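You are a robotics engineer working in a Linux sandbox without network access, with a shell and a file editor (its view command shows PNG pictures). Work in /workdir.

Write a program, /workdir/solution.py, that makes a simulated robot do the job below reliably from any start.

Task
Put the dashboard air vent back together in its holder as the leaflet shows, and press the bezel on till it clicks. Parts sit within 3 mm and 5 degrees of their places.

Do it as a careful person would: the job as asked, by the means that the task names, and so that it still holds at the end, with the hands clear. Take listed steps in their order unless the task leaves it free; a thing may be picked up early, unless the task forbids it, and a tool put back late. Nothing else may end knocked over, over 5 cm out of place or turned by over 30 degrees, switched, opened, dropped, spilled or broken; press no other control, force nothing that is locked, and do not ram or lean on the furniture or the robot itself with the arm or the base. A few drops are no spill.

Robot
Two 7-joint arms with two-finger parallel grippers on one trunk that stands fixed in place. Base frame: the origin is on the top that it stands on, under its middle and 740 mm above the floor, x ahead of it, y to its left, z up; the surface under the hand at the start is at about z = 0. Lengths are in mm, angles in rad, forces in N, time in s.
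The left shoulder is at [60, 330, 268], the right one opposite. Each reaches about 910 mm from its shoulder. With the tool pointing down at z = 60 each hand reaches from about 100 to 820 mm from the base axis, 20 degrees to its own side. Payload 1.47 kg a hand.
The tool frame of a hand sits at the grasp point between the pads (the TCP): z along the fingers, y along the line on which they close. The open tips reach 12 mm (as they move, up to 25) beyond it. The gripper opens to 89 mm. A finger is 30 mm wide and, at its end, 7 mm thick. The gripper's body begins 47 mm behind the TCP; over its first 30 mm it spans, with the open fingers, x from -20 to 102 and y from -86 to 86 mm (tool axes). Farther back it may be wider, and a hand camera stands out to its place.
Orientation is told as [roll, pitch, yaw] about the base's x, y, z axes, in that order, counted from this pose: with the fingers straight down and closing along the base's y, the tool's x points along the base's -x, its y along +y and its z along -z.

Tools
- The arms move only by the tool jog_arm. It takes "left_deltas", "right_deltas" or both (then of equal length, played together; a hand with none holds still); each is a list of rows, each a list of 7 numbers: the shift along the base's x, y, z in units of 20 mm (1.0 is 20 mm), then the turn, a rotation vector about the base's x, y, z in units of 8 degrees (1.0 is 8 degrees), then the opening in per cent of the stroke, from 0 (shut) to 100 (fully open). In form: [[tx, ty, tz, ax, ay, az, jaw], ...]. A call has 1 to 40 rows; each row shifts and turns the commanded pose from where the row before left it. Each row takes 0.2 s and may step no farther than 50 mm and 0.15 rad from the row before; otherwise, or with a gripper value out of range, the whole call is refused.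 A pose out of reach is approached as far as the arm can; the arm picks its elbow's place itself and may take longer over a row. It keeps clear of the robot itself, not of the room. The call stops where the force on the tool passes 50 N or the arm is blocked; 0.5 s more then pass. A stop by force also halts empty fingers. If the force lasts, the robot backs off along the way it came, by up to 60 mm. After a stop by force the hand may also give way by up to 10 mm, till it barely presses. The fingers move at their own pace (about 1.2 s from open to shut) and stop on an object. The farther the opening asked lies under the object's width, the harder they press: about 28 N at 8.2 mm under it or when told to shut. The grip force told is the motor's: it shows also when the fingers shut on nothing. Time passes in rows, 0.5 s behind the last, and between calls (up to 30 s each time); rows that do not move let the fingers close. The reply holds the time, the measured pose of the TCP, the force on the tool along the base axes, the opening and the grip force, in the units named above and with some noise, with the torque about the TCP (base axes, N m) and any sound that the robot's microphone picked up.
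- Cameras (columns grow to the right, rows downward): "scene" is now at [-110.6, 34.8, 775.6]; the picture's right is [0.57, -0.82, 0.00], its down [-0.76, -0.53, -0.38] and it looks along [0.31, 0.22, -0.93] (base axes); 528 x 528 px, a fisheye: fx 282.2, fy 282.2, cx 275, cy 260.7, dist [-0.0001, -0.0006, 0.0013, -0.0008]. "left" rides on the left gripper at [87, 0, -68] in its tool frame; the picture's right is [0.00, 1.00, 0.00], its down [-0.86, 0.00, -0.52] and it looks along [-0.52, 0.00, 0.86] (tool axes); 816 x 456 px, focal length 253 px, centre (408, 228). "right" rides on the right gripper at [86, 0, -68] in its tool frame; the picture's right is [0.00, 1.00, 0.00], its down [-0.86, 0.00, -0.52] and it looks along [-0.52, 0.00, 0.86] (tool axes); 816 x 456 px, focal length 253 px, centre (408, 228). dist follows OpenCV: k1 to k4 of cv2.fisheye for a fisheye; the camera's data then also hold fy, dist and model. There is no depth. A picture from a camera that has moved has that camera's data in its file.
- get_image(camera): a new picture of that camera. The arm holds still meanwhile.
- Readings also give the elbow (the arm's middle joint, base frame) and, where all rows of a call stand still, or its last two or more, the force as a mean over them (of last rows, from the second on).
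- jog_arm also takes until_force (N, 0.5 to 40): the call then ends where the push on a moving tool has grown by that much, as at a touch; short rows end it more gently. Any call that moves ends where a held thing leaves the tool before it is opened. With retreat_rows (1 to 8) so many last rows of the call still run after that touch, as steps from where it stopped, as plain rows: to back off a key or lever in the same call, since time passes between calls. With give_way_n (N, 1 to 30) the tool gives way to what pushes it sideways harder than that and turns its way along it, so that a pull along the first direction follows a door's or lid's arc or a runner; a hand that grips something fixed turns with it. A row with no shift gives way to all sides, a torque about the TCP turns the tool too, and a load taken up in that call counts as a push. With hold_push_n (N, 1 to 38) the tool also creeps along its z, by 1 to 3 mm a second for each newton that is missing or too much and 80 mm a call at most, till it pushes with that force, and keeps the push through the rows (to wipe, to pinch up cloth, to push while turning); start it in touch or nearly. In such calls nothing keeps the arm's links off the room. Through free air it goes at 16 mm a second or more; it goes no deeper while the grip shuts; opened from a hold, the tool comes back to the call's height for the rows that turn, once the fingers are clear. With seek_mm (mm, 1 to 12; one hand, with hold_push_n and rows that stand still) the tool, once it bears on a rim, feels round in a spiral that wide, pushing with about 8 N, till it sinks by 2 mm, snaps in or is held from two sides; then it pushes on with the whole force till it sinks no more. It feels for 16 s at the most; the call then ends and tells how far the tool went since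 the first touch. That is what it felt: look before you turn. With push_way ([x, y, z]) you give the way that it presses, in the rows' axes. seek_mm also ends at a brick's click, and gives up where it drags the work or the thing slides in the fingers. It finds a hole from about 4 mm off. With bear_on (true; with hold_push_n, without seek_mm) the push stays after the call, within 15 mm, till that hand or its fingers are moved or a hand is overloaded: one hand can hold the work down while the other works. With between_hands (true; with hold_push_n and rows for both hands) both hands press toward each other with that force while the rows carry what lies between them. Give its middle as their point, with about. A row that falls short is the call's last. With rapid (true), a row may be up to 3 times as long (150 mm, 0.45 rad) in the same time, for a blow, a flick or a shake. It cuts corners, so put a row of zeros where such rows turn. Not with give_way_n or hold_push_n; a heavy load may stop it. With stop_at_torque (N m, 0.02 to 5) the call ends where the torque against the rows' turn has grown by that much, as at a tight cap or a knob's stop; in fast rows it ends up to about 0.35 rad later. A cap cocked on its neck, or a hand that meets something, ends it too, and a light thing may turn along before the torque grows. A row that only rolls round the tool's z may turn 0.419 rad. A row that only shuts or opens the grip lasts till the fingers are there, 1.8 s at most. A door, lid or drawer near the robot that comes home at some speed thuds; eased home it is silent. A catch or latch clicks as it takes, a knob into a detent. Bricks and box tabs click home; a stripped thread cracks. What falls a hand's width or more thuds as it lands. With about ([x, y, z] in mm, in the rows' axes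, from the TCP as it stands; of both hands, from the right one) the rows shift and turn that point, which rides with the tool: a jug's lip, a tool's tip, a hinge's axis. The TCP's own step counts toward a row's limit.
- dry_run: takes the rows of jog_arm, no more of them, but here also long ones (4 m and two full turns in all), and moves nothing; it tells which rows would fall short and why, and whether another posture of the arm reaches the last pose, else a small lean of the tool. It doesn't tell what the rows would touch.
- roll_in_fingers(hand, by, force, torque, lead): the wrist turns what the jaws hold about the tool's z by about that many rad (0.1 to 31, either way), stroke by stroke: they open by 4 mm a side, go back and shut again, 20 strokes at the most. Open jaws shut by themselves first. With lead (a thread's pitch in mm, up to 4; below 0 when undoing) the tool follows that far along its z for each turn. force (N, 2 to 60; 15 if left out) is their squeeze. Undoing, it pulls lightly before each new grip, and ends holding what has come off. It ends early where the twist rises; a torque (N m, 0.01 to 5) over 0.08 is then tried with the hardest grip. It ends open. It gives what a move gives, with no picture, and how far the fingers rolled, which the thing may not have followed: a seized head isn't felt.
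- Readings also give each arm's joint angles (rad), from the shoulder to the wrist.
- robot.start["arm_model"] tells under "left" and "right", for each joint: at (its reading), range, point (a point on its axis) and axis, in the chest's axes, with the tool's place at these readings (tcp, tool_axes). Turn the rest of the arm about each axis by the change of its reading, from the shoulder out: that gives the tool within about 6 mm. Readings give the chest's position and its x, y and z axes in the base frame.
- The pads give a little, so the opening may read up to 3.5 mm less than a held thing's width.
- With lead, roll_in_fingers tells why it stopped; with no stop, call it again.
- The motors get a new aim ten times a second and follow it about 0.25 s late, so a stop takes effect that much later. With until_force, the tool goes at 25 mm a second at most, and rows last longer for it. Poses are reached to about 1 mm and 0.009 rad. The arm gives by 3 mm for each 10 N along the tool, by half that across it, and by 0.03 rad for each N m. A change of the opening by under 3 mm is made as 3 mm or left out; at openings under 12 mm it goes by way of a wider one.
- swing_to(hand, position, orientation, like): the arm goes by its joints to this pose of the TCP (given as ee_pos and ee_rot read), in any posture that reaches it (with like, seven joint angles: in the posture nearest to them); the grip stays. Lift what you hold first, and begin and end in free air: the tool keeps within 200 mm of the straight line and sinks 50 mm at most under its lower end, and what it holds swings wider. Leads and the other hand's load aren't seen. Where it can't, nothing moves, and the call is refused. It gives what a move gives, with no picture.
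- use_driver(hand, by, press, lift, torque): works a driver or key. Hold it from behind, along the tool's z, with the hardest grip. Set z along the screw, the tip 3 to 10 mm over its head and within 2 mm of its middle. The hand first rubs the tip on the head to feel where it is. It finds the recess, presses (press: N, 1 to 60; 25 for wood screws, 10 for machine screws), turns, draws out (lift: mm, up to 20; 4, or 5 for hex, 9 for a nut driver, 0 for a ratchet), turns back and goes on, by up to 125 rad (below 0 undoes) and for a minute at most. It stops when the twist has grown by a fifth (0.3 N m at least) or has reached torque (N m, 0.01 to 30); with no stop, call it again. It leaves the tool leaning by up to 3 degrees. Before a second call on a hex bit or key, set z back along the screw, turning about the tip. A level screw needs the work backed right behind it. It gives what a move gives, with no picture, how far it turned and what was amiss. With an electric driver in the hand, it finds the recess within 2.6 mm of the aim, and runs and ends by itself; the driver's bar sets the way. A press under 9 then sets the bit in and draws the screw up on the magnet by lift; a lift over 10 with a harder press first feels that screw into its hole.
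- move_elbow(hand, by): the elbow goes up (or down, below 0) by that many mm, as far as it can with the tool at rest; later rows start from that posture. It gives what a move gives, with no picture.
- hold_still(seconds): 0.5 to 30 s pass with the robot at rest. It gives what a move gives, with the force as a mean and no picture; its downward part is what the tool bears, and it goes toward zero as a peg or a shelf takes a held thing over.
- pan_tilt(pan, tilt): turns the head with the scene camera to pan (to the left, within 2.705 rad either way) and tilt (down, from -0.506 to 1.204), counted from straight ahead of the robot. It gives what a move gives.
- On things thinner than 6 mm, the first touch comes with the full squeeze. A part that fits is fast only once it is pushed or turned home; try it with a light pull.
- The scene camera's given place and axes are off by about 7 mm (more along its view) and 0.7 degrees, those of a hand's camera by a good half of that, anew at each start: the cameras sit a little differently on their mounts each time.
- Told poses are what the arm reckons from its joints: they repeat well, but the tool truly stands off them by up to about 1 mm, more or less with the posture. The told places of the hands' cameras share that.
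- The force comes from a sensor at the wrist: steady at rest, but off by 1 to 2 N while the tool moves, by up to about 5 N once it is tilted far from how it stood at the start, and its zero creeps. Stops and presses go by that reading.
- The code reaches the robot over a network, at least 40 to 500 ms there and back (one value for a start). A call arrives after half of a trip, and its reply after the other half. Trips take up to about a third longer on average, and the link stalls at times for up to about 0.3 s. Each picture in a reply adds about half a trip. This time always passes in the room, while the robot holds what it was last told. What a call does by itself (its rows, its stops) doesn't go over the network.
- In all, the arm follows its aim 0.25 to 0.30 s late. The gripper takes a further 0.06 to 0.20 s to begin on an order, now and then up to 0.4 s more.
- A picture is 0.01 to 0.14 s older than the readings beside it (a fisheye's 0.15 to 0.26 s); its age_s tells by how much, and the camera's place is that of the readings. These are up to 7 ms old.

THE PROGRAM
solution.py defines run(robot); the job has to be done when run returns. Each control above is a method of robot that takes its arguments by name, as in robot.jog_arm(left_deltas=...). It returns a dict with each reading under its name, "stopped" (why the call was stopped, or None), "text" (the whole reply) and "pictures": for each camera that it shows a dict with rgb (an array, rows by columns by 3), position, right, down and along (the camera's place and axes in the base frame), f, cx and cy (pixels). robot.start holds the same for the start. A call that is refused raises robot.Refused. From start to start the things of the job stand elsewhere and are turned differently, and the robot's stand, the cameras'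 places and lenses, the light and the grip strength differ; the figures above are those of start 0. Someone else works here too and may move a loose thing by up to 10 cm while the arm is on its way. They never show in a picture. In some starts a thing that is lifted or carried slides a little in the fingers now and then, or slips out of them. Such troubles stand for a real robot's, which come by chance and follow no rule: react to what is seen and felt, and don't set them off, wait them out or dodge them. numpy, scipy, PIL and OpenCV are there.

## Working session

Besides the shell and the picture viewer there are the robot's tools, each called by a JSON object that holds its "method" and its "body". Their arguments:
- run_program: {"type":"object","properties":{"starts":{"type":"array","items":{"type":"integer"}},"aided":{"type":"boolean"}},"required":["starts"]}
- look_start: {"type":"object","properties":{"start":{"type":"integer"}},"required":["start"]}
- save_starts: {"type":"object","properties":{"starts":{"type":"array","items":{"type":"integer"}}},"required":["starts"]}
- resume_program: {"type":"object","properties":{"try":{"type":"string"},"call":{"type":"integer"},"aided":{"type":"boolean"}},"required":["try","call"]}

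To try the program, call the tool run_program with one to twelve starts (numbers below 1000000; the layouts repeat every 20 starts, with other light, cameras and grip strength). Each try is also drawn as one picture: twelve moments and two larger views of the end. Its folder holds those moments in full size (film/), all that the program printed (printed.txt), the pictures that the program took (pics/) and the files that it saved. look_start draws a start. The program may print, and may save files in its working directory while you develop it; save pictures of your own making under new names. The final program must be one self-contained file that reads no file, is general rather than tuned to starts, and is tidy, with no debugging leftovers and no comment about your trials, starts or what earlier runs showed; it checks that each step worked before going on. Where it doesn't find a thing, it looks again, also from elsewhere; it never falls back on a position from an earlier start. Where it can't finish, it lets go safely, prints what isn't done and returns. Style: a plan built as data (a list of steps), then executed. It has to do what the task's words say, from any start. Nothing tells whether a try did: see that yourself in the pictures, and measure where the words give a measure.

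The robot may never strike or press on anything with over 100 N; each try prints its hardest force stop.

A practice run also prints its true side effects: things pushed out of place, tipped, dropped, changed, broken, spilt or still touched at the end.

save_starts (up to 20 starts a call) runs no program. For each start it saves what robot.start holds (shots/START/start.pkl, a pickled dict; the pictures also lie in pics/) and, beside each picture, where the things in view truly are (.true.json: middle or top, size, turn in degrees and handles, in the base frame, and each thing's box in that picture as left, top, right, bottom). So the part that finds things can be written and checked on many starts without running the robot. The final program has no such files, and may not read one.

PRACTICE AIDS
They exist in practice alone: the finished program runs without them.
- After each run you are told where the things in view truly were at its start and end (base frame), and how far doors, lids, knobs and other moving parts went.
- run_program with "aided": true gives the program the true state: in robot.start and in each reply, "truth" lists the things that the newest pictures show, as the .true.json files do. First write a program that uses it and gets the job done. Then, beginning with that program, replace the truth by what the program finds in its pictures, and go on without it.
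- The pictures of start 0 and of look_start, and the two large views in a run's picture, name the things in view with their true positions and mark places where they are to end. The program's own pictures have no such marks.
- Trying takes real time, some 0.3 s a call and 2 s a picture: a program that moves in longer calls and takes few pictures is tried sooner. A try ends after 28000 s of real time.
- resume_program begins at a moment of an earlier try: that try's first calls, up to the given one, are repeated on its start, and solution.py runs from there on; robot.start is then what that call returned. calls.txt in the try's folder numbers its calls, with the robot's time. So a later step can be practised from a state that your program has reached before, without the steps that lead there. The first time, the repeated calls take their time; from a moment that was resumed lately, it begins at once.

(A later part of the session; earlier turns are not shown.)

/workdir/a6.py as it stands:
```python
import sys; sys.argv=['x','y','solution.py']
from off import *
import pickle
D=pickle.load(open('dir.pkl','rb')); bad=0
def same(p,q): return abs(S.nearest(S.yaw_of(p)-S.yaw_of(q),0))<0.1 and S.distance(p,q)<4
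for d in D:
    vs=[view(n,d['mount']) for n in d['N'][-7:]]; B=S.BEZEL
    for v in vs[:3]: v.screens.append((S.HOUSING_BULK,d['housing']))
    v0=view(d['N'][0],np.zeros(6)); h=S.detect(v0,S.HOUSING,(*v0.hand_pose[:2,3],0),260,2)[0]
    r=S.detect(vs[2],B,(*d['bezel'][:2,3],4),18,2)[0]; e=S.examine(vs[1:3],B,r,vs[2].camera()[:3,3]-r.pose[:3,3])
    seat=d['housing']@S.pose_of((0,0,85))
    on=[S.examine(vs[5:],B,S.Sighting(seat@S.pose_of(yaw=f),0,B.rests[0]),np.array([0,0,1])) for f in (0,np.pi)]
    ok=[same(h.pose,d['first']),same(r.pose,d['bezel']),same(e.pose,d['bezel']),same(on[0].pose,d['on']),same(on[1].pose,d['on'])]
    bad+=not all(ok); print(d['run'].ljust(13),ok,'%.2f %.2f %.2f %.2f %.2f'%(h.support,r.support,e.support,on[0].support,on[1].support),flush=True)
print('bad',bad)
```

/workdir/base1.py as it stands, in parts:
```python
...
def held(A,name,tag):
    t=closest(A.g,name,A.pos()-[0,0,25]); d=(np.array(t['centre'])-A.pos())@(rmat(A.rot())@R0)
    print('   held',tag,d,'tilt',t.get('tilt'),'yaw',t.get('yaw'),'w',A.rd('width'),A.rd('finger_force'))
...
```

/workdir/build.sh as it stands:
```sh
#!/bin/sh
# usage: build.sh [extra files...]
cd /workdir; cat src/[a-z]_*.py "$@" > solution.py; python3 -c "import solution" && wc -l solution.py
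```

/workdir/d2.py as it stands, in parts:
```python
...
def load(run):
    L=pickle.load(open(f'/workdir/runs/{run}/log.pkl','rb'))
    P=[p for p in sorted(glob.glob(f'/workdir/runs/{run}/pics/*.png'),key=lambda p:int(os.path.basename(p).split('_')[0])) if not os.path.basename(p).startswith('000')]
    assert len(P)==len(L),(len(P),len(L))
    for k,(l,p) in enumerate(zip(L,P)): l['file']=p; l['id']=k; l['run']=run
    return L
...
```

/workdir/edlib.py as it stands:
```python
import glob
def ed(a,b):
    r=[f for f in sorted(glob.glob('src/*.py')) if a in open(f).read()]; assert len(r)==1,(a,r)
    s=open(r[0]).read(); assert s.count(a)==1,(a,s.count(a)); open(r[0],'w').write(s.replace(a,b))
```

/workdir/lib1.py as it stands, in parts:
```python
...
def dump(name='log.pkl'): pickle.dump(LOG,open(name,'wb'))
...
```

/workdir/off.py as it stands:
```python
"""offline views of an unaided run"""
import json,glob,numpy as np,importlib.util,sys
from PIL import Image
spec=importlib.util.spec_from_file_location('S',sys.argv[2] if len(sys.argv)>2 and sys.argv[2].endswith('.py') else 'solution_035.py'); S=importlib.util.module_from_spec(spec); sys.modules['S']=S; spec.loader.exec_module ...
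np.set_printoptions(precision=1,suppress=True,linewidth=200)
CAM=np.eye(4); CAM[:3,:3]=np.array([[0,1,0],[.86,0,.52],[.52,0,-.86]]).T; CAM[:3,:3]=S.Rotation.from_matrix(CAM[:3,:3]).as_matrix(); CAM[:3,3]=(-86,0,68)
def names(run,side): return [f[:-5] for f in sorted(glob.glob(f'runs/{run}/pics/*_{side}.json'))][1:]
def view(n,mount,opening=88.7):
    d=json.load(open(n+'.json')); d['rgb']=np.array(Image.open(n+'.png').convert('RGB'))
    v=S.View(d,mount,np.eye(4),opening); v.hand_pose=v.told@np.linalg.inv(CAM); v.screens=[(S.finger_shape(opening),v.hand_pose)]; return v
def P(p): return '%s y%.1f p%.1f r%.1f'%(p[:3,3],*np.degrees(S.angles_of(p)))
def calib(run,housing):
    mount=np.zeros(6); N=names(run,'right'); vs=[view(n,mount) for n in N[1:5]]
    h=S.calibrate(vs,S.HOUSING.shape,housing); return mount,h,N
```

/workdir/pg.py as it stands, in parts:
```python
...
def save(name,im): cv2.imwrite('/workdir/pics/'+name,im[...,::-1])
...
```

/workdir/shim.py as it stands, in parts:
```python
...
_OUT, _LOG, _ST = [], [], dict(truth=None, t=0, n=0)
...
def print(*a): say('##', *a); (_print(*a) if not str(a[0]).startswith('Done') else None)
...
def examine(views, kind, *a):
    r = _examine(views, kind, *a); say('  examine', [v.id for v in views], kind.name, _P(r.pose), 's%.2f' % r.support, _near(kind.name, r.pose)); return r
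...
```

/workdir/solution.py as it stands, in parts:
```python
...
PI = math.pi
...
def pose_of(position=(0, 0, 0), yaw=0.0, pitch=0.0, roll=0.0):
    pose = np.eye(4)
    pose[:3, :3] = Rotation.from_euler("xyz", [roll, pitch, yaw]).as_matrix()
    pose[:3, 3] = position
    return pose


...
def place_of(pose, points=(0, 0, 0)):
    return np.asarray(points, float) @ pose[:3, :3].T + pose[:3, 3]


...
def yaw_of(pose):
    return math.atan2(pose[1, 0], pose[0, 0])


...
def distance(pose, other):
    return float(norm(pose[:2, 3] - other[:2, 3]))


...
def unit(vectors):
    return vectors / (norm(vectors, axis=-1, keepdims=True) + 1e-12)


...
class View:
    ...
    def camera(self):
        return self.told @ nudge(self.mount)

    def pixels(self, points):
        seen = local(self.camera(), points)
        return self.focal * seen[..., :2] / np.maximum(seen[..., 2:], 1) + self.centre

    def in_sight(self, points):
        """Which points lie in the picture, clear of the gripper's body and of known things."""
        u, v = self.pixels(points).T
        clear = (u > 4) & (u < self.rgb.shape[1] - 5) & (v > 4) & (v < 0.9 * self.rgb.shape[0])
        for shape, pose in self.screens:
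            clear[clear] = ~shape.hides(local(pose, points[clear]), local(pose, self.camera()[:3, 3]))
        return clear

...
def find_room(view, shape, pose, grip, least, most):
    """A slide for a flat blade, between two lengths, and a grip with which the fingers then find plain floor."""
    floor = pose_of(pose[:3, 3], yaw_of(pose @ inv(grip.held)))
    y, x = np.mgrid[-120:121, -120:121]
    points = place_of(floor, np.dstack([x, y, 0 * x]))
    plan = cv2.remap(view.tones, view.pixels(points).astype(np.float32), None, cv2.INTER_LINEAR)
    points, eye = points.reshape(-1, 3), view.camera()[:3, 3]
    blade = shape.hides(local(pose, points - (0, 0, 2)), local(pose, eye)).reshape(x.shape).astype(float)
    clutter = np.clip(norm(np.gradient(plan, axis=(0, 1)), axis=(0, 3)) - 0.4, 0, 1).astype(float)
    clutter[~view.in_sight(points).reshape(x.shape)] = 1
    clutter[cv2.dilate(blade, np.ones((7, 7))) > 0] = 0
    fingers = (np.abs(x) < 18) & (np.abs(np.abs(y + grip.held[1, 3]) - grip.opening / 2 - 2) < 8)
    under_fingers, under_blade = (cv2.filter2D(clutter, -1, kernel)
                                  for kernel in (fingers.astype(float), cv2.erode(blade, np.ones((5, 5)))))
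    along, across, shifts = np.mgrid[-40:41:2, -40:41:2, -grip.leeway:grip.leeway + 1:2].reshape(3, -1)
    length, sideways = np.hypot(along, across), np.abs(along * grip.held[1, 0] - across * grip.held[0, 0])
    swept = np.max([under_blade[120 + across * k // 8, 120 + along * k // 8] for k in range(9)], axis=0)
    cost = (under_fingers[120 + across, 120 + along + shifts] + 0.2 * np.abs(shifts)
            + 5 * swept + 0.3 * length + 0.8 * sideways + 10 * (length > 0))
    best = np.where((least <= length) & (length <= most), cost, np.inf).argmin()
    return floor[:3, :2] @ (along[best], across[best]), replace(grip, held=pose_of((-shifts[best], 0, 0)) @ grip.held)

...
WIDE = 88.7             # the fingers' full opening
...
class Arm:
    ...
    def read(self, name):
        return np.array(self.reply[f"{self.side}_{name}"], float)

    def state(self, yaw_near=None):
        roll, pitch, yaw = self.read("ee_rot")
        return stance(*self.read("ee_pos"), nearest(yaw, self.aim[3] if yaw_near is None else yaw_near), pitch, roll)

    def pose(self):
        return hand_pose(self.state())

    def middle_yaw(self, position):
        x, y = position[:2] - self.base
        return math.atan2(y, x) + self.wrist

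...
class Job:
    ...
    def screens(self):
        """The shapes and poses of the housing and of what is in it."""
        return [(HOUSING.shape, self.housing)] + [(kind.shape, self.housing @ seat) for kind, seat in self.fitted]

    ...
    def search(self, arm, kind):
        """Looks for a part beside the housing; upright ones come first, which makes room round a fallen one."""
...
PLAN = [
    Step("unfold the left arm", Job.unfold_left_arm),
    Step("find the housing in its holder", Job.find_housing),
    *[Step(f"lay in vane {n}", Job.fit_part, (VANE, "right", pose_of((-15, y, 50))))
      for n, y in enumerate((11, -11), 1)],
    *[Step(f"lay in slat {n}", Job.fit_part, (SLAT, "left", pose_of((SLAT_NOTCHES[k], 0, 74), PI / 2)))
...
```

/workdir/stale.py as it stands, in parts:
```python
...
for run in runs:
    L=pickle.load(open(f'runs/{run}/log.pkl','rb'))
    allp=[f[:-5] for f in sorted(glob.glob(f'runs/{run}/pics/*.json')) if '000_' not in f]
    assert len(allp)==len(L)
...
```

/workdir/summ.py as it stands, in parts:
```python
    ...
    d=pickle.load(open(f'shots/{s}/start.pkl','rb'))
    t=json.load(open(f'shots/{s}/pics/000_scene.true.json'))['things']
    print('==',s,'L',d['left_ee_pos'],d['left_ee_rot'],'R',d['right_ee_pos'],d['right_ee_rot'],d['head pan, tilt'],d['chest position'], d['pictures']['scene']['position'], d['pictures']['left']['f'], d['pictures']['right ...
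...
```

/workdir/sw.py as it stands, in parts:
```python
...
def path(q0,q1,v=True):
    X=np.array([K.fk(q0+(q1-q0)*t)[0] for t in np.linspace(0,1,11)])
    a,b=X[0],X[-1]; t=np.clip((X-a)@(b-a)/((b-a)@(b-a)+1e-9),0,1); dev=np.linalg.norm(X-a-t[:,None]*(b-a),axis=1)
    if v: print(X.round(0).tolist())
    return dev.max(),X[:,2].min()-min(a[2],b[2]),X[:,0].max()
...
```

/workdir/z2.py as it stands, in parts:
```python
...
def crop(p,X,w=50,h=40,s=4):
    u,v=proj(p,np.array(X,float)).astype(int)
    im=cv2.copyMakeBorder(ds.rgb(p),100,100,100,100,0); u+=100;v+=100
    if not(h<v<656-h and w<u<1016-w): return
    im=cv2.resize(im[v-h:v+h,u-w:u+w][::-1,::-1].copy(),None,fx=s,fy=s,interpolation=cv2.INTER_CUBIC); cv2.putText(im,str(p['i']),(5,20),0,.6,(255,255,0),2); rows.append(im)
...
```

View /workdir/pics/m24.png

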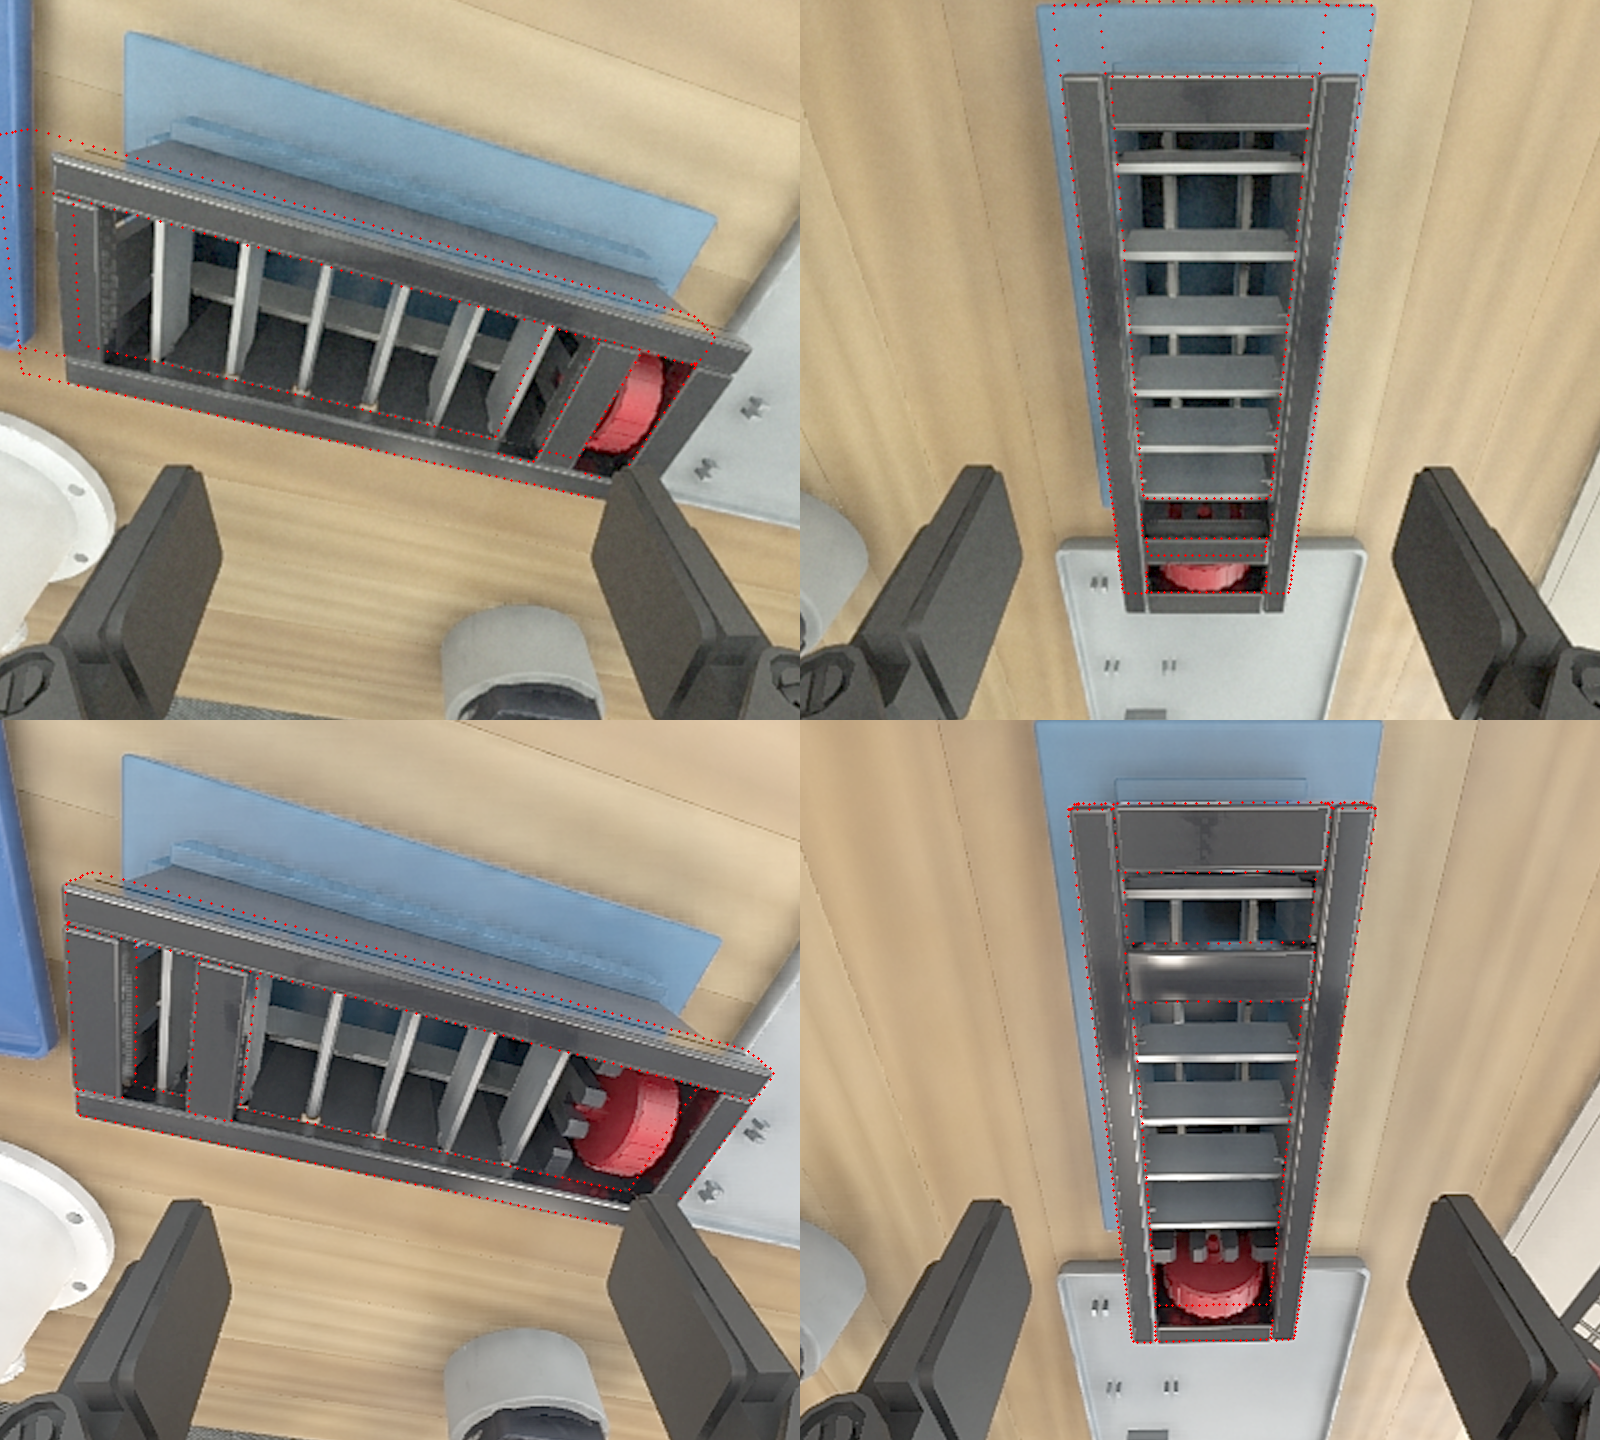

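```bash
cd /workdir; python3 - <<'E'
from edlib import ed
ed('''def examine(views, kind, sighting, way):''','''def examine(views, kind, sighting, way, mix_up=0.0):''')
ed("+ (kind.mix_up, 0, 0, 0, 0, 0)","+ (mix_up, 0, 0, 0, 0, 0)")
ed("views[-1].camera()[:3, 3] - rough.pose[:3, 3])\n","views[-1].camera()[:3, 3] - rough.pose[:3, 3], kind.mix_up)\n")
E
sed -i 's/vs\[2\].camera()\[:3,3\]-r.pose\[:3,3\])/vs[2].camera()[:3,3]-r.pose[:3,3],12)/' a6.py
./build.sh; awk 'length>120' solution.py; timeout 500 python3 a6.py | grep -E "False|bad"
cat > mkres.py <<'E'
"""mkres.py done x y [inspect_first]: writes res.py, which goes on from a resumed moment with so many plan steps done"""
import sys
done,x,y=map(int,sys.argv[1:4]); last=int(sys.argv[4]) if len(sys.argv)>4 else 99
open('res.py','w').write(f'''

# ======== development: go on from a resumed moment
_ALL = list(PLAN); PLAN[:] = _ALL[{done}:{last}]
_init3 = Job.__init__
def _init4(s, r):
    _init3(s, r); s.housing = pose_of(({x}, {y}, 0), -PI / 2)
    s.fitted = [(st.arguments[0], st.arguments[2]) for st in _ALL[:{done}] if st.arguments]
    for a in s.arms.values(): a.aim = a.state(a.middle_yaw(a.read('ee_pos'))); a.opening = min(WIDE, float(a.read('width')))
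Job.__init__ = _init4
def _cal2(views, shape, pose, _c=calibrate):
    for v in views:
        if len(_ST['job'].fitted) > 8: v.screens = v.screens
    return _c(views, shape, pose)
''')
E
python3 mkres.py 9 249 150 10; ./build.sh shim.py res.py
```

```text
1161 solution.py
bad 0
1244 solution.py
```

{"method": "resume_program", "body": {"try": "039_start206", "call": 375, "aided": true}}

```text
start 206: the program ran to its end; ended at 1686 s after 470 calls; force stops 0; side effects: none; picture: runs/041_start206/film.png
truly, at the start (base frame, mm): silver slat middle [190.0, 422.0, 15.0], turned -78.0 degrees; silver slat middle [234.0, 431.0, 15.0], turned -78.0 degrees; silver slat middle [279.0, 441.0, 15.0], turned -78.0 degrees; silver slat middle [208.0, 340.0, 15.0], turned -78.0 degrees; silver slat middle [252.0, 349.0, 15.0], turned -78.0 degrees; silver slat middle [296.0, 358.0, 15.0], turned -78.0 degrees; white vane middle [187.0, -76.0, 15.0], turned -90.0 degrees; white vane middle [227.0, -76.0, 15.0], turned -90.0 degrees; red thumb wheel middle [209.0, -194.0, 22.0], turned -90.0 degrees; black bezel middle [301.0, -110.0, 11.0], turned -90.0 degrees; air vent leaflet middle [544.0, 159.0, 133.0], turned -98.0 degrees; vent housing middle [250.0, 150.0, 51.0], turned -90.0 degrees; grey parts tray middle [255.0, -110.0, 7.0], turned -90.0 degrees; vent holder middle [250.0, 150.0, 19.0], turned -90.0 degrees; garage door section middle [826.0, 39.0, 427.0], turned to -0.0 degrees (shut 0.0, open 95.0)
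truly, at the end (base frame, mm): silver slat middle [252.0, 111.0, 70.0], turned 180.0 degrees; silver slat middle [252.0, 195.0, 70.0], turned 180.0 degrees; silver slat middle [252.0, 153.0, 70.0], turned 180.0 degrees; silver slat middle [254.0, 277.0, 2.0], turned 147.0 degrees; silver slat middle [252.0, 216.0, 70.0], turned 180.0 degrees; silver slat middle [252.0, 132.0, 70.0], turned 180.0 degrees; white vane middle [263.0, 163.0, 46.0], turned -90.0 degrees; white vane middle [241.0, 163.0, 46.0], turned -90.0 degrees; red thumb wheel middle [209.0, -194.0, 22.0], turned -90.0 degrees; black bezel middle [301.0, -110.0, 11.0], turned -90.0 degrees; grey parts tray middle [255.0, -110.0, 7.0], turned -90.0 degrees; blue parts tray middle [233.0, 398.0, 6.0], turned -72.0 degrees; teal towel middle [503.0, -395.0, 20.0], its own corners [[523.0, -391.0, 1.0], [573.0, -454.0, 1.0], [517.0, -434.0, 51.0], [436.0, -300.0, 1.0]], 29% lying open
truly, parts that move: garage door section turns from 0 (shut) to 95 (open) degrees: -0 at the start, -0 to -0 on the way, -0 at the end
Trying again, as the housing is not where it was seen
Trying again, as the part slipped out of the fingers
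Trying again, as the fingers did not get round the slat
Trying again, as the fingers did not get round the slat
Trying again, as the left hand sees no slat that it can take
Trying again, as the fingers did not get round the slat
Trying again, as the right hand met something on its way
Trying again, as the right hand sees no slat that it can take
Trying again, as the fingers did not get round the slat
Trying again, as the fingers did not get round the slat
Trying again, as the left hand sees no slat that it can take
Trying again, as the fingers did not get round the slat
Stopped, as the slat would not go in. Not done: lay in slat 6
```

```bash
cd /workdir; cut -c1-210 runs/041_start206/out.txt | head -90; ls runs/041_start206/pics | grep png | head -40 | tr '\n' ' '
```

```text
   0.0     dry left hand would fall short: row 1, 2 (row 1: the arm would meet the robot's body; short by 37.0 mm and 0.0 rad; another posture of the arm reaches the last pose)
   0.0     dry left hand would fall short: row 1, 2 (row 1: the arm would meet the robot's body; short by 37.0 mm and 0.0 rad; another posture of the arm reaches the last pose)
   0.0     dry left hand would fall short: row 1, 2 (row 1: the arm would meet the robot's body; short by 37.0 mm and 0.0 rad; another posture of the arm reaches the last pose)
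   0.0     dry left hand would fall short: row 1, 2 (row 1: the arm would meet the robot's body; short by 37.0 mm and 0.0 rad; another posture of the arm reaches the last pose)
   0.0 ## Trying again, as the housing is not where it was seen
 742.8     ! call 5 left hand out of reach, approached as far as the arm can: row 1 (row 1: the arm would meet the robot's body; short by 18.0 mm and 0.0 rad)
 751.2   detect 0 housing [250.1 149.1   1. ] y-90.1 p0.0 r0.0 s0.66 | true [249.0, 150.0, 51.0] y-90.0 t0
 771.2   calibrate 4 [ 2.4 -1.2 -0.4  0.2 -0.4  0.2] [248.9 150.4   0. ] y-90.0 p0.0 r0.0
 781.8   fit see_housing [5, 6] housing moved [0.1 0.  0. ] [248.9 150.2   0. ] y-89.9 p0.0 r0.0 s0.70 | true [249.0, 150.0, 51.0] y-90.0 t0
 781.8   examine [5, 6] slat [249.4 176.2  80.4] y-1.3 p2.7 r57.4 s0.35 | true [249.0, 196.0, 70.0] y-180.0 t0
 781.8   detect 6 slat  
 781.8   detect 6 slat  
 791.1   detect 7 slat [181.2 334.7   6. ] y-72.0 p0.0 r90.0 s0.95; [199.4 351.1  19. ] y101.8 p0.0 r0.0 s0.35; [115.4 302.5  19. ] y54.1 p0.0 r0.0 s0.33; [121.3 322.5  19. ] y72.1 p0.0 r0.0 s0.33 | true [186.0
 799.7   detect 9 slat [181.4 334.6   6. ] y-71.9 p0.0 r90.0 s0.81; [199.7 339.2  19. ] y107.3 p0.0 r0.0 s0.33 | true [186.0, 336.0, 6.0] y-72.0 t86
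 799.7   examine [8, 9] slat [181.3 334.8   6. ] y-71.8 p-0.0 r90.0 s0.73 | true [186.0, 336.0, 6.0] y-72.0 t86
 799.7     dry left hand would fall short: row 2, 3, 4, 5 (row 2: the arm would meet the robot's body; short by 26.0 mm and 0.0 rad; no clear posture reaches the last pose from here)
 799.7     dry left hand would fall short: row 5, 6 (row 5: the arm would meet the robot's body; short by 40.0 mm and 0.0 rad; no clear posture reaches the last pose from here)
 799.7     dry left hand would fall short: row 2, 3, 4, 5 (row 2: the arm would meet the robot's body; short by 8.0 mm and 0.017 rad; no clear posture reaches the last pose from here)
 799.7     dry left hand would fall short: row 11, 12, 13, 14, 15, 16, 17, 18, 19, 20, 21, 22, 23, 24, 25, 26, 27, 28 (row 11: the arm would meet the robot's body; short by 3.0 mm and 0
 799.7     dry left hand would fall short: row 27, 28 (row 27: the arm would meet the robot's body; short by 40.0 mm and 0.0 rad; no clear posture reaches the last pose from here; it do
 799.7     dry left hand would fall short: row 10, 11, 12, 13, 14, 15, 16, 17, 18, 19, 20, 21, 22, 23, 24, 25, 26, 27, 28 (row 10: the arm would meet the robot's body; short by 1.0 mm a
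 799.7   SLIDES 10 [0. 0.] held [-10.   0. -19.]
 799.7     dry left hand would fall short: row 15, 16 (row 15: the arm would meet the robot's body; short by 22.0 mm and 0.0 rad; another posture of the arm reaches the last pose)
 812.6   fit pick [11] slat moved [ 0.2  0.  -0.3] [181.6 334.7   6. ] y-71.8 p0.0 r90.0 s0.72 | true [186.0, 336.0, 6.0] y-72.0 t86
 815.8     feel STOP [191.6 336.4  25.4] ypr [-162.    -1.    -0.2] err [ 0.8 -3.4  4.8] F [-0.5  0.5  0.8]
 818.5     ! call 49 stopped in row 1 (left hand): the held thing left the tool; the commanded pose is now the measured one
 820.4     grip call 50 0 -> 52.0 q [ 1.4 -0.5 -1.1  3.   2.3 -0.5 -1.7]
 826.1     ! call 54 stopped in row 6 (left hand): the held thing left the tool; the commanded pose is now the measured one
 826.1 ## Trying again, as the part slipped out of the fingers
 830.7   fit see_housing [12, 13] housing moved [-0.1 -0.2  0. ] [248.7 150.3   0. ] y-89.8 p0.0 r0.0 s0.74 | true [249.0, 150.0, 51.0] y-90.0 t0
 830.7   examine [12, 13] slat [249.3 175.   77.7] y1.2 p-2.0 r50.5 s0.35 | true [250.0, 154.0, 70.0] y-180.0 t0
 830.7   detect 13 slat  
 830.7   detect 13 slat  
 840.2   detect 14 slat [255.  284.7   6. ] y147.1 p0.0 r90.0 s0.62; [102.5 367.8   6. ] y129.7 p0.0 r90.0 s0.44; [113.1 348.9   6. ] y107.8 p-0.0 r90.0 s0.42; [121.6 321.5  19. ] y68.8 p0.0 r0.0 s0.34 | true [
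 847.9   detect 16 slat [254.3 282.5   6. ] y147.1 p0.0 r90.0 s0.71; [232.7 280.2   6. ] y17.6 p0.0 r90.0 s0.36; [234.1 278.4  19. ] y144.0 p0.0 r0.0 s0.35 | true [254.0, 278.0, 2.0] y147.0 t86
 847.9   examine [15, 16] slat [255.7 281.4   1.5] y147.3 p0.3 r87.9 s0.84 | true [254.0, 278.0, 2.0] y147.0 t86
 847.9   SLIDES 17 [-6.7  4.3] held [ 10.   0. -19.]
 859.0     feel STOP [253.4 277.4  44.4] ypr [-32.9  -0.1   0. ] err [-0.2 -0.8 21. ] F [-0.3  0.5  0.6]
 868.6   detect 19 slat [253.9 282.6   6. ] y147.3 p0.0 r90.0 s0.76 | true [254.0, 278.0, 2.0] y147.0 t86
 868.6   examine [18, 19] slat [255.4 281.6   1.6] y147.4 p0.4 r88.7 s0.86 | true [254.0, 278.0, 2.0] y147.0 t86
 868.6   SLIDES 20 [-6.7  4.3] held [ 10.   0. -19.]
 879.6     feel STOP [253.3 278.2  43.7] ypr [-32.7  -0.2   0.1] err [ 0.6  0.6 19.7] F [-0.7  0.5  0.4]
 889.2   detect 22 slat [254.1 282.4   6. ] y147.1 p0.0 r90.0 s0.74; [232.8 278.8  19. ] y144.2 p0.0 r0.0 s0.34 | true [254.0, 278.0, 2.0] y147.0 t86
 889.2   examine [21, 22] slat [255.2 281.6   2. ] y147.2 p-0.8 r87.0 s0.86 | true [254.0, 278.0, 2.0] y147.0 t86
 889.2   SLIDES 23 [0. 0.] held [ 10.   0. -19.]
 900.4   fit pick [24] slat moved [-0.6  0.   1. ] [256.3 282.1   2.1] y147.0 p-0.8 r87.0 s0.71 | true [254.0, 278.0, 2.0] y147.0 t86
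 903.1     feel STOP [260.4 290.8  32.4] ypr [-122.8    0.    -0.8] err [-1.9  0.4 15.4] F [-0.4  0.4  1.8]
 903.1 ## Trying again, as the fingers did not get round the slat
 910.1   fit see_housing [25, 26] housing moved [0.9 0.2 0. ] [248.9 149.4   0. ] y-89.9 p0.0 r0.0 s0.71 | true [249.0, 149.0, 51.0] y-90.0 t0
 910.1   examine [25, 26] slat [249.5 175.1  80.2] y-1.0 p1.0 r41.5 s0.33 | true [249.0, 195.0, 70.0] y180.0 t0
 910.1   detect 26 slat  
 910.1   detect 26 slat  
 920.7   detect 27 slat [250.7 277.7   6. ] y-33.1 p0.0 r90.0 s0.64; [113.4 348.2   6. ] y107.3 p0.0 r90.0 s0.45; [102.  368.4   6. ] y132.0 p0.0 r90.0 s0.43; [122.2 325.1  19. ] y72.3 p0.0 r0.0 s0.32 | true [2
 928.5   detect 29 slat [254.4 282.3   6. ] y147.4 p-0.0 r90.0 s0.70 | true [254.0, 278.0, 2.0] y147.0 t86
 928.5   examine [28, 29] slat [255.6 281.7   1.8] y147.4 p-0.9 r87.3 s0.81 | true [254.0, 278.0, 2.0] y147.0 t86
 928.5   SLIDES 30 [-5.7  6. ] held [ 10.   0. -19.]
 939.6     feel STOP [253.1 278.5  42.8] ypr [-32.6   0.   -0.2] err [-0.4  0.2 18.6] F [0.4 2.8 0.2]
 949.1   detect 32 slat [254.  282.4   6. ] y147.1 p0.0 r90.0 s0.72; [235.  277.2  19. ] y144.6 p0.0 r0.0 s0.36 | true [254.0, 278.0, 2.0] y147.0 t86
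 949.1   examine [31, 32] slat [255.  281.7   1.9] y147.2 p-0.5 r95.0 s0.74 | true [254.0, 278.0, 2.0] y147.0 t86
 949.1   SLIDES 33 [-6.7  4.3] held [ 10.   0. -19.]
 959.8     feel STOP [252.8 278.   44. ] ypr [-32.6   0.1   0. ] err [-0.2 -1.2 20. ] F [-0.5  0.7  1. ]
 969.3   detect 35 slat [254.  282.6   6. ] y147.3 p0.0 r90.0 s0.71; [233.3 278.3  19. ] y144.4 p0.0 r0.0 s0.32 | true [254.0, 278.0, 2.0] y147.0 t86
 969.3   examine [34, 35] slat [255.2 281.8   2.3] y147.3 p-1.6 r87.8 s0.78 | true [254.0, 278.0, 2.0] y147.0 t86
 969.3   SLIDES 36 [0. 0.] held [ 10.   0. -19.]
 980.6   fit pick [37] slat moved [-0.7  0.   0.7] [256.2 282.    2.3] y146.6 p-1.6 r87.8 s0.75 | true [254.0, 278.0, 2.0] y147.0 t86
 983.3     feel STOP [261.1 289.7  32.3] ypr [-123.1    0.1   -1.5] err [-1.1 -0.9 15.6] F [-0.5  0.6  2.4]
 983.3 ## Trying again, as the fingers did not get round the slat
 990.3   fit see_housing [38, 39] housing moved [-0.1  0.1  0. ] [248.9 149.6   0. ] y-89.9 p0.0 r0.0 s0.69 | true [249.0, 149.0, 51.0] y-90.0 t0
 990.3   examine [38, 39] slat [249.6 177.1  74. ] y-5.1 p0.0 r0.0 s0.28 | true [249.0, 195.0, 70.0] y-180.0 t0
 990.3   detect 39 slat  
 990.3   detect 39 slat  
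1002.4   detect 40 slat [250.5 278.    6. ] y-32.9 p0.0 r90.0 s0.63; [110.2 355.9   6. ] y115.7 p0.0 r90.0 s0.44; [119.8 321.3  19. ] y73.0 p0.0 r0.0 s0.41 | true [254.0, 278.0, 2.0] y147.0 t86
1010.5   detect 42 slat [122.  344.4  19. ] y87.0 p0.0 r0.0 s0.35 | true [254.0, 278.0, 2.0] y147.0 t86
1010.5   examine [41, 42] slat [119.4 339.6   5.9] y87.6 p-10.6 r35.3 s0.38 | true [254.0, 278.0, 2.0] y147.0 t86
1014.3   detect 43 slat [276.8 487.2  19. ] y108.1 p0.0 r0.0 s0.82 | true [254.0, 278.0, 2.0] y147.0 t86
1018.1   detect 44 slat [255.5 283.2   6. ] y147.4 p0.0 r90.0 s0.96; [187.5 311.9  19. ] y108.8 p0.0 r0.0 s0.52 | true [254.0, 278.0, 2.0] y147.0 t86
1022.7   detect 45 slat [315.8 -13.5   6. ] y0.6 p0.0 r90.0 s0.53; [333.2 -17.   19. ] y82.9 p0.0 r0.0 s0.47; [315.7  15.8  19. ] y168.2 p0.0 r0.0 s0.43 | true [249.0, 111.0, 70.0] y-180.0 t0
1022.7     dry left hand would fall short: row 3, 4, 5 (row 3: joint 1 at its end (1 is at the shoulder); short by 14.0 mm and 0.0 rad; another posture of the arm reaches the last pose)
1022.7 ## Trying again, as the left hand sees no slat that it can take
1046.4   calibrate 4 [ 2.3 -1.6 -0.1 -0.2 -0.2 -0.2] [249.8 149.4   0. ] y-89.8 p0.0 r0.0
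1056.8   fit see_housing [50, 51] housing moved [ 0.2 -0.1  0. ] [249.7 149.3   0. ] y-89.8 p0.0 r0.0 s0.77 | true [249.0, 149.0, 51.0] y-90.0 t0
1056.8   examine [50, 51] slat [250.1 175.   80.1] y-0.6 p1.1 r51.7 s0.37 | true [249.0, 195.0, 70.0] y-180.0 t0
1056.8   detect 51 slat  
1056.8   detect 51 slat  
1066.8   detect 52 slat [ 317.7 -217.3    6. ] y0.5 p0.0 r90.0 s0.67; [311.2   2.1  19. ] y0.2 p0.0 r0.0 s0.56; [339.1 -25.9  19. ] y90.0 p0.0 r0.0 s0.56; [339.3 -93.2  19. ] y89.7 p0.0 r0.0 s0.54 | true [249.0
1072.4   detect 53 slat [316.3   9.3  19. ] y175.6 p0.0 r0.0 s0.54; [301.9 -29.8  19. ] y-0.2 p0.0 r0.0 s0.54; [333.9 -18.2  19. ] y90.2 p0.0 r0.0 s0.39; [192.5   8.6  19. ] y12.4 p0.0 r0.0 s0.36 | true [249.0,
1079.5   detect 55 slat  
1083.5   detect 56 slat [ 199.1 -220.2   19. ] y-0.1 p0.0 r0.0 s0.64; [ 340.7 -142.    19. ] y90.3 p0.0 r0.0 s0.63; [ 341.  -194.4   19. ] y90.0 p0.0 r0.0 s0.61; [ 173.5 -137.5   19. ] y90.2 p0.0 r0.0 s0.49 | t
1090.5   detect 57 slat [256.6 281.8   6. ] y147.4 p0.0 r90.0 s0.90; [300.9  18.5  19. ] y-0.3 p0.0 r0.0 s0.60 | true [254.0, 278.0, 2.0] y147.0 t86
1098.2   detect 59 slat [258.  280.8   6. ] y147.9 p0.0 r90.0 s0.77 | true [254.0, 278.0, 2.0] y147.0 t86
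435_right.png 439_left.png 442_left.png 445_left.png 448_left.png 451_left.png 453_left.png 457_left.png 459_left.png 461_left.png 462_left.png 473_left.png 484_left.png 486_left.png 490_left.png 492_left.png 494_left.png 495_left.png 504_left.png 506_left.png 507_left.png 515_left.png 517_left.png 518_left.png 522_left.png 526_left.png 528_left.png 534_left.png 536_left.png 538_left.png 539_left.png 547_left.png 549_left.png 550_left.png 559_left.png 561_left.png 562_left.png 566_left.png 570_left.png 572_left.png 
```

```bash
cd /workdir; R=runs/041_start206/pics; python3 - <<'E'
from PIL import Image
r='/workdir/runs/041_start206/pics/'
fs=[r+f'{n}_left.png' for n in (473,492,494,522)]
ims=[Image.open(f).convert('RGB').crop((158,30,658,400)).resize((750,555),Image.LANCZOS) for f in fs]
M=Image.new('RGB',(1500,1110))
for k,i in enumerate(ims): M.paste(i,((k%2)*750,(k//2)*555))
M.save('/workdir/pics/m41.png')
E
sed -n 44,58p runs/041_start206/calls.txt | tr '\n' ';'; sed -n 420,432p runs/041_start206/calls.txt | tr '\n' ';'; grep -h -B3 "slipped" runs/03[347]*/out.txt | grep -v INJ | cut -c1-170 | head -60
```

```text
44 82.1 s jog_arm;45 84.9 s jog_arm;46 85.2 s get_image;47 88.2 s jog_arm;48 88.5 s get_image;49 95.2 s jog_arm;50 99.2 s swing_to;51 99.5 s dry_run;52 101.7 s jog_arm;53 102.0 s get_image;54 107.2 s jog_arm;55 107.4 s get_image;56 110.5 s jog_arm;57 110.7 s get_image;58 112.9 s dry_run;420 812.6 s jog_arm;421 812.9 s get_image;422 815.8 s jog_arm;423 817.0 s jog_arm;424 818.5 s jog_arm;425 820.4 s jog_arm;426 820.7 s dry_run;427 822.1 s jog_arm;428 824.1 s jog_arm;429 826.1 s jog_arm;430 827.5 s jog_arm;431 827.8 s get_image;432 830.7 s jog_arm; 163.5     grip call 92 0 -> 12.0 q [-0.1 -0.7  1.3  2.8  1.   0.8  0.3]
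 163.5   GOT thumb wheel [ -0.7   0.  -31.3]
 168.3 ## Trying again, as the part slipped out of the fingers
--
 101.8     grip call 63 0 -> 3.2 q [ 0.5 -0.1  0.9  2.8  0.2  0.5 -0.8]
 101.8   GOT vane [ -1.    0.  -21.1]
 103.2     ! call 65 stopped in row 3 (right hand): the held thing left the tool; the commanded pose is now the measured one
 103.2 ## Trying again, as the part slipped out of the fingers
--
 197.5     grip call 114 0 -> 12.4 q [ 0.1 -0.6  1.1  2.9  0.8  0.7  0. ]
 197.5   GOT thumb wheel [  0.    0.  -30.7]
 203.3 ## Trying again, as the part slipped out of the fingers
--
 165.3     grip call 98 0 -> 12.0 q [ 0.3 -0.6  1.   2.9  0.8  0.7  0.6]
 165.3   GOT thumb wheel [ -0.    0.  -30.6]
 169.7 ## Trying again, as the part slipped out of the fingers
--
 350.0     grip call 189 0 -> 12.0 q [-0.1 -0.2  0.7  2.8  0.4  1.   0.2]
 350.0   GOT thumb wheel [  0.2   0.  -31.4]
 355.5 ## Trying again, as the part slipped out of the fingers
--
  53.4     grip call 33 0 -> 3.2 q [ 0.4 -0.3  0.8  2.9  0.5  0.5 -0.8]
  53.4   GOT vane [ -0.1   0.  -21.4]
  54.8     ! call 35 stopped in row 3 (right hand): the held thing left the tool; the commanded pose is now the measured one
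  54.8 ## Trying again, as the part slipped out of the fingers
--
 206.8   GOT thumb wheel [ -0.2   0.  -30.7]
 210.7     ! call 117 heard: thud
 211.9 ## Trying again, as the part slipped out of the fingers
--
 176.3     grip call 92 0 -> 12.2 q [ 0.5 -0.7  0.4  3.2  0.4  0.7  0.5]
 176.3   GOT thumb wheel [ -0.3   0.  -30.1]
 181.4 ## Trying again, as the part slipped out of the fingers
--
 257.4   fit pick [33] slat moved [0.3 0.  0. ] [245.7 348.8  19. ] y85.6 p0.0 r0.0 s0.74 | true [245.0, 348.0, 15.0] y-94.0 t0
 260.6     feel ok [245.4 348.7  40.4] ypr [-94.5   0.1   0.2] err [-0.9 -0.6  0.2] F [ 0.1 -0.2  0.5]
 262.1     grip call 135 0 -> 3.1 q [ 0.9 -0.1 -0.9  2.7  3.  -0.4 -1.6]
 264.2 ## Trying again, as the part slipped out of the fingers
--
 106.1   fit pick [15] vane moved [-0.1  0.1  0. ] [227.9 -76.   19. ] y89.8 p0.0 r0.0 s0.73 | true [228.0, -76.0, 15.0] y-90.0 t0
 108.5     feel ok [228.4 -75.7  40.6] ypr [-90.1  -0.2   0.1] err [0.4 0.2 0.3] F [-0.2 -0.3  0.2]
 110.3     grip call 63 0 -> 3.2 q [ 0.3 -0.2  0.8  2.8  0.3  0.5 -0.8]
 111.7 ## Trying again, as the part slipped out of the fingers
--
 318.9     feel ok [248.3 350.6  41.3] ypr [-84.6   0.    0.3] err [-0.1 -0.1  1.6] F [-0.5 -0.9 -0.3]
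 320.4     grip call 187 0 -> 3.2 q [ 1.  -0.1 -1.   2.7  3.  -0.5 -1.4]
 321.9     ! call 189 stopped in row 3 (left hand): the held thing left the tool; the commanded pose is now the measured one
 321.9 ## Trying again, as the part slipped out of the fingers
--
 409.6     feel ok [285.5 438.3  41. ] ypr [-84.4   0.1   0.1] err [-0.1 -0.7  0.9] F [-0.3 -0.3 -0.3]
 410.9     grip call 239 0 -> 3.2 q [ 1.6 -0.3 -1.8  2.6  2.5 -0.6 -1.2]
 412.7     ! call 241 stopped in row 3 (left hand): the held thing left the tool; the commanded pose is now the measured one
 412.7 ## Trying again, as the part slipped out of the fingers
--
 109.3     feel ok [227.4 -75.6  40.4] ypr [-90.   -0.1  -0.1] err [0.  0.2 0. ] F [-0.2  0.  -0.2]
 110.8     grip call 63 0 -> 3.2 q [ 0.3 -0.2  0.8  2.8  0.3  0.5 -0.8]
 112.5     ! call 65 stopped in row 3 (right hand): the held thing left the tool; the commanded pose is now the measured one
 112.5 ## Trying again, as the part slipped out of the fingers
--
  53.6     feel ok [187.  -76.4  41.2] ypr [-90.5   0.   -0.3] err [0.  0.3 0.9] F [ 0.1 -0.2  0.2]
```

View /workdir/pics/m41.png

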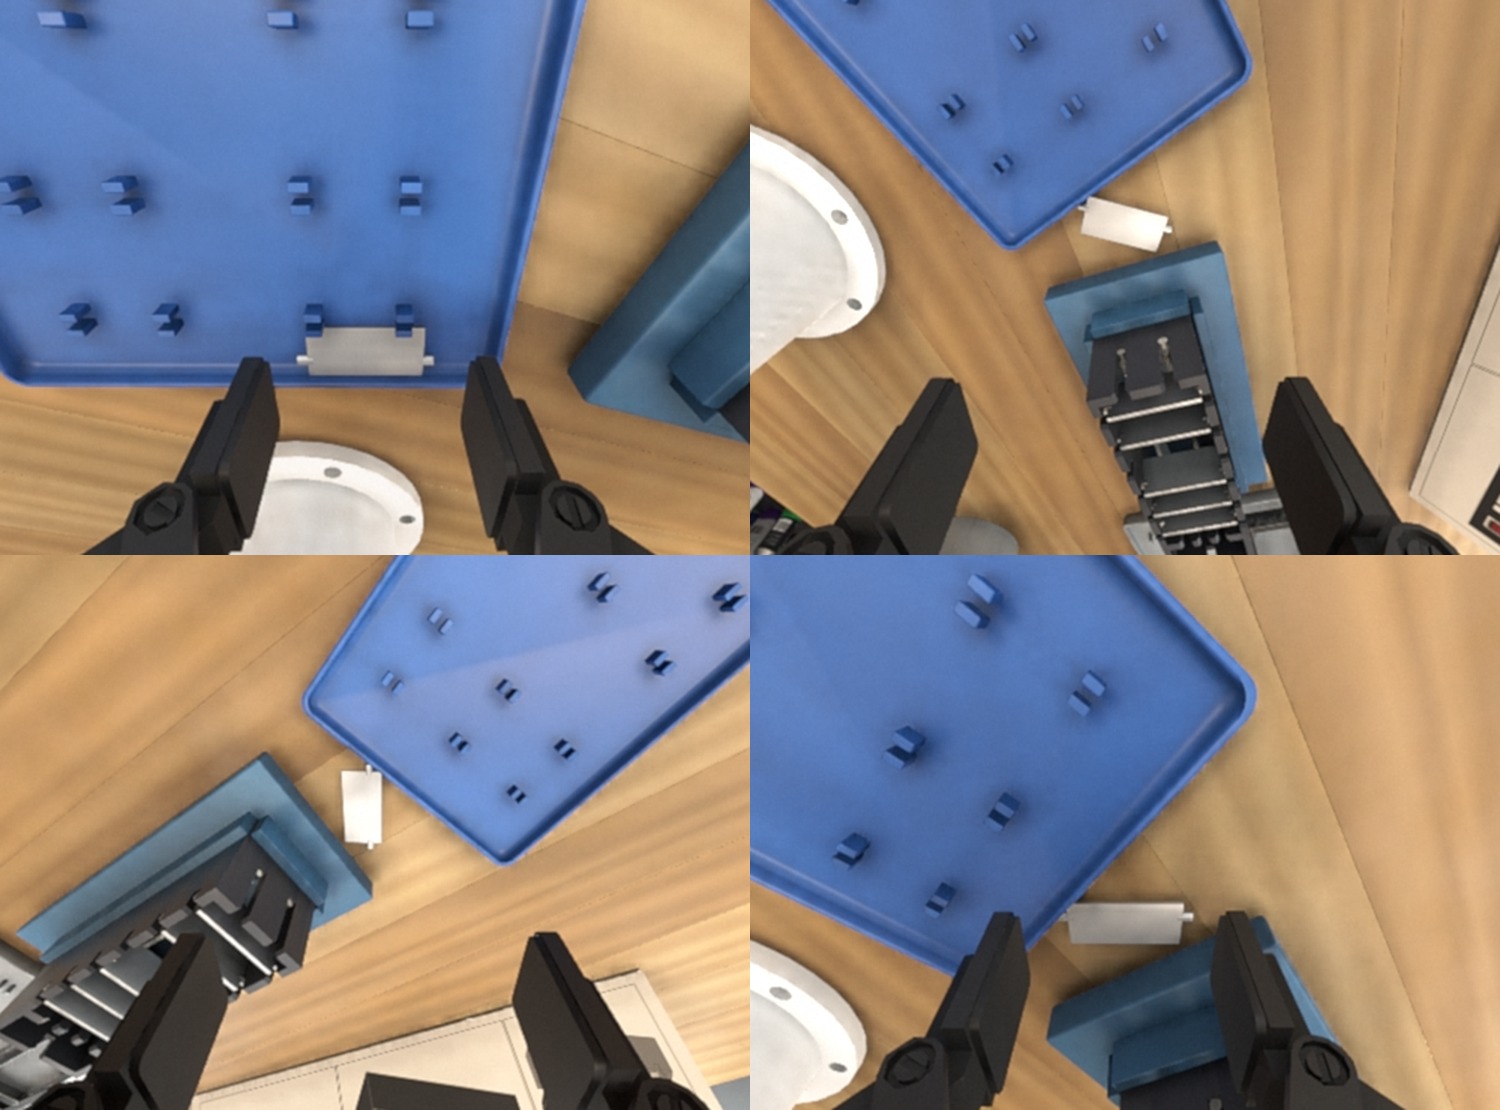

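```bash
cd /workdir; ./build.sh; cp solution.py solution_old.py; python3 - <<'E'
from edlib import ed
ed('''    clutter = np.clip(norm(np.gradient(plan, axis=(0, 1)), axis=(0, 3)) - 0.4, 0, 1).astype(float)
    clutter[~view.in_sight(points).reshape(x.shape)] = 1
    clutter[cv2.dilate(blade, np.ones((7, 7))) > 0] = 0
''','''    on_blade, near_blade = (cv2.dilate(blade, np.ones((size, size))) > 0 for size in (7, 19))
    off_colour = norm(unit(plan) - np.median(unit(plan)[near_blade & ~on_blade], axis=0), axis=-1) > 0.08
    clutter = np.clip(norm(np.gradient(plan, axis=(0, 1)), axis=(0, 3)) - 0.4, 0.5 * off_colour, 1)
    clutter[~view.in_sight(points).reshape(x.shape)] = 1
    clutter[on_blade] = 0
''')
E
./build.sh
cat > b1.py <<'E'
"""old and new choice of slide for flat blades of earlier runs"""
import sys; sys.argv=['x','y','solution.py']
from off import *
import pickle,re,cv2,os
spec=importlib.util.spec_from_file_location('O','solution_old.py'); O=importlib.util.module_from_spec(spec); sys.modules['O']=O; spec.loader.exec_module(O)
if not os.path.exists('flat.pkl'):
    C=[]
    for f in sorted(glob.glob('runs/0[234]*/out.txt')):
        d=f[:-8]; T=open(f).read().split('\n')
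        if not any('SLIDES' in l for l in T): continue
        L=pickle.load(open(d+'/log.pkl','rb')); N=[n[:-5] for n in sorted(glob.glob(d+'/pics/*.json'),key=lambda n:int(os.path.basename(n).split('_')[0])) if not n.endswith('true.json') and 'scene' not in n]; N=N[len(N)-len(L):]
        last=None; seen=[]
        for l in T:
            m=re.search(r'examine \[.*?\] (vane|slat) \[(.*?)\] y(\S+) p(\S+) r(\S+)',l)
            if m: last=(m[1],S.pose_of(np.array(m[2].split(),float),*np.radians([float(m[3]),float(m[4]),float(m[5])])))
            m=re.search(r'SLIDES (\d+) ',l)
            if m and last and int(m[1])<len(L) and not any(S.distance(last[1],q)<5 for q in seen):
                seen.append(last[1]); e=L[int(m[1])]; C.append(dict(n=N[int(m[1])],kind=last[0],pose=last[1],mount=e['mount'],housing=e['housing']))
    pickle.dump(C,open('flat.pkl','wb'))
C=pickle.load(open('flat.pkl','rb')); tiles=[]
for i,c in enumerate(C):
    v=view(c['n'],c['mount']); v.screens.append((S.HOUSING_BULK,c['housing'])); K=S.VANE if c['kind']=='vane' else S.SLAT; g=K.rests[1].grip
    R=[M.find_room(v,K.shape,c['pose'],g,0,np.inf) for M in (O,S)]
    diff=np.linalg.norm(R[0][0]-R[1][0])+abs(R[0][1].held[0,3]-R[1][1].held[0,3])
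    if diff<5: continue
    y,x=np.mgrid[-100:100:0.66,-100:100:0.66]; ctr=c['pose'][:3,3]
    im=cv2.remap(v.rgb,v.pixels(np.dstack([x+ctr[0],-y+ctr[1],0*x+ctr[2]])).astype(np.float32),None,cv2.INTER_LINEAR).astype(np.uint8).copy()
    for (s,gr),col in zip(R,((255,0,0),(0,200,0))):
        hand=S.pose_of(s)@c['pose']@np.linalg.inv(gr.held); hand=S.pose_of(hand[:3,3],S.yaw_of(hand)) 
        def px(p): return np.round((np.array(p)[...,:2]-ctr[:2])*[1,-1]/0.66+151).astype(np.int32)
        for sd in (-1,1): cv2.polylines(im,[px(S.place_of(hand,[(a,sd*(gr.opening/2+b),0) for a,b in ((-15,0),(15,0),(15,7),(-15,7))]))],True,col,1)
        cv2.arrowedLine(im,tuple(px(ctr).tolist()),tuple(px(ctr+s).tolist()),col,1)
    cv2.putText(im,'%d %s'%(i,c['n'][5:17]),(2,12),0,0.45,(0,0,0),1); tiles.append(im)
print(len(C),'cases',len(tiles),'differ')
tiles+= [0*tiles[0]]*(-len(tiles)%5)
Image.fromarray(np.vstack([np.hstack(tiles[i:i+5]) for i in range(0,len(tiles),5)])).save('pics/b1.png')
E
timeout 550 python3 b1.py
```

```text
1161 solution.py
1163 solution.py
128 cases 7 differ
```

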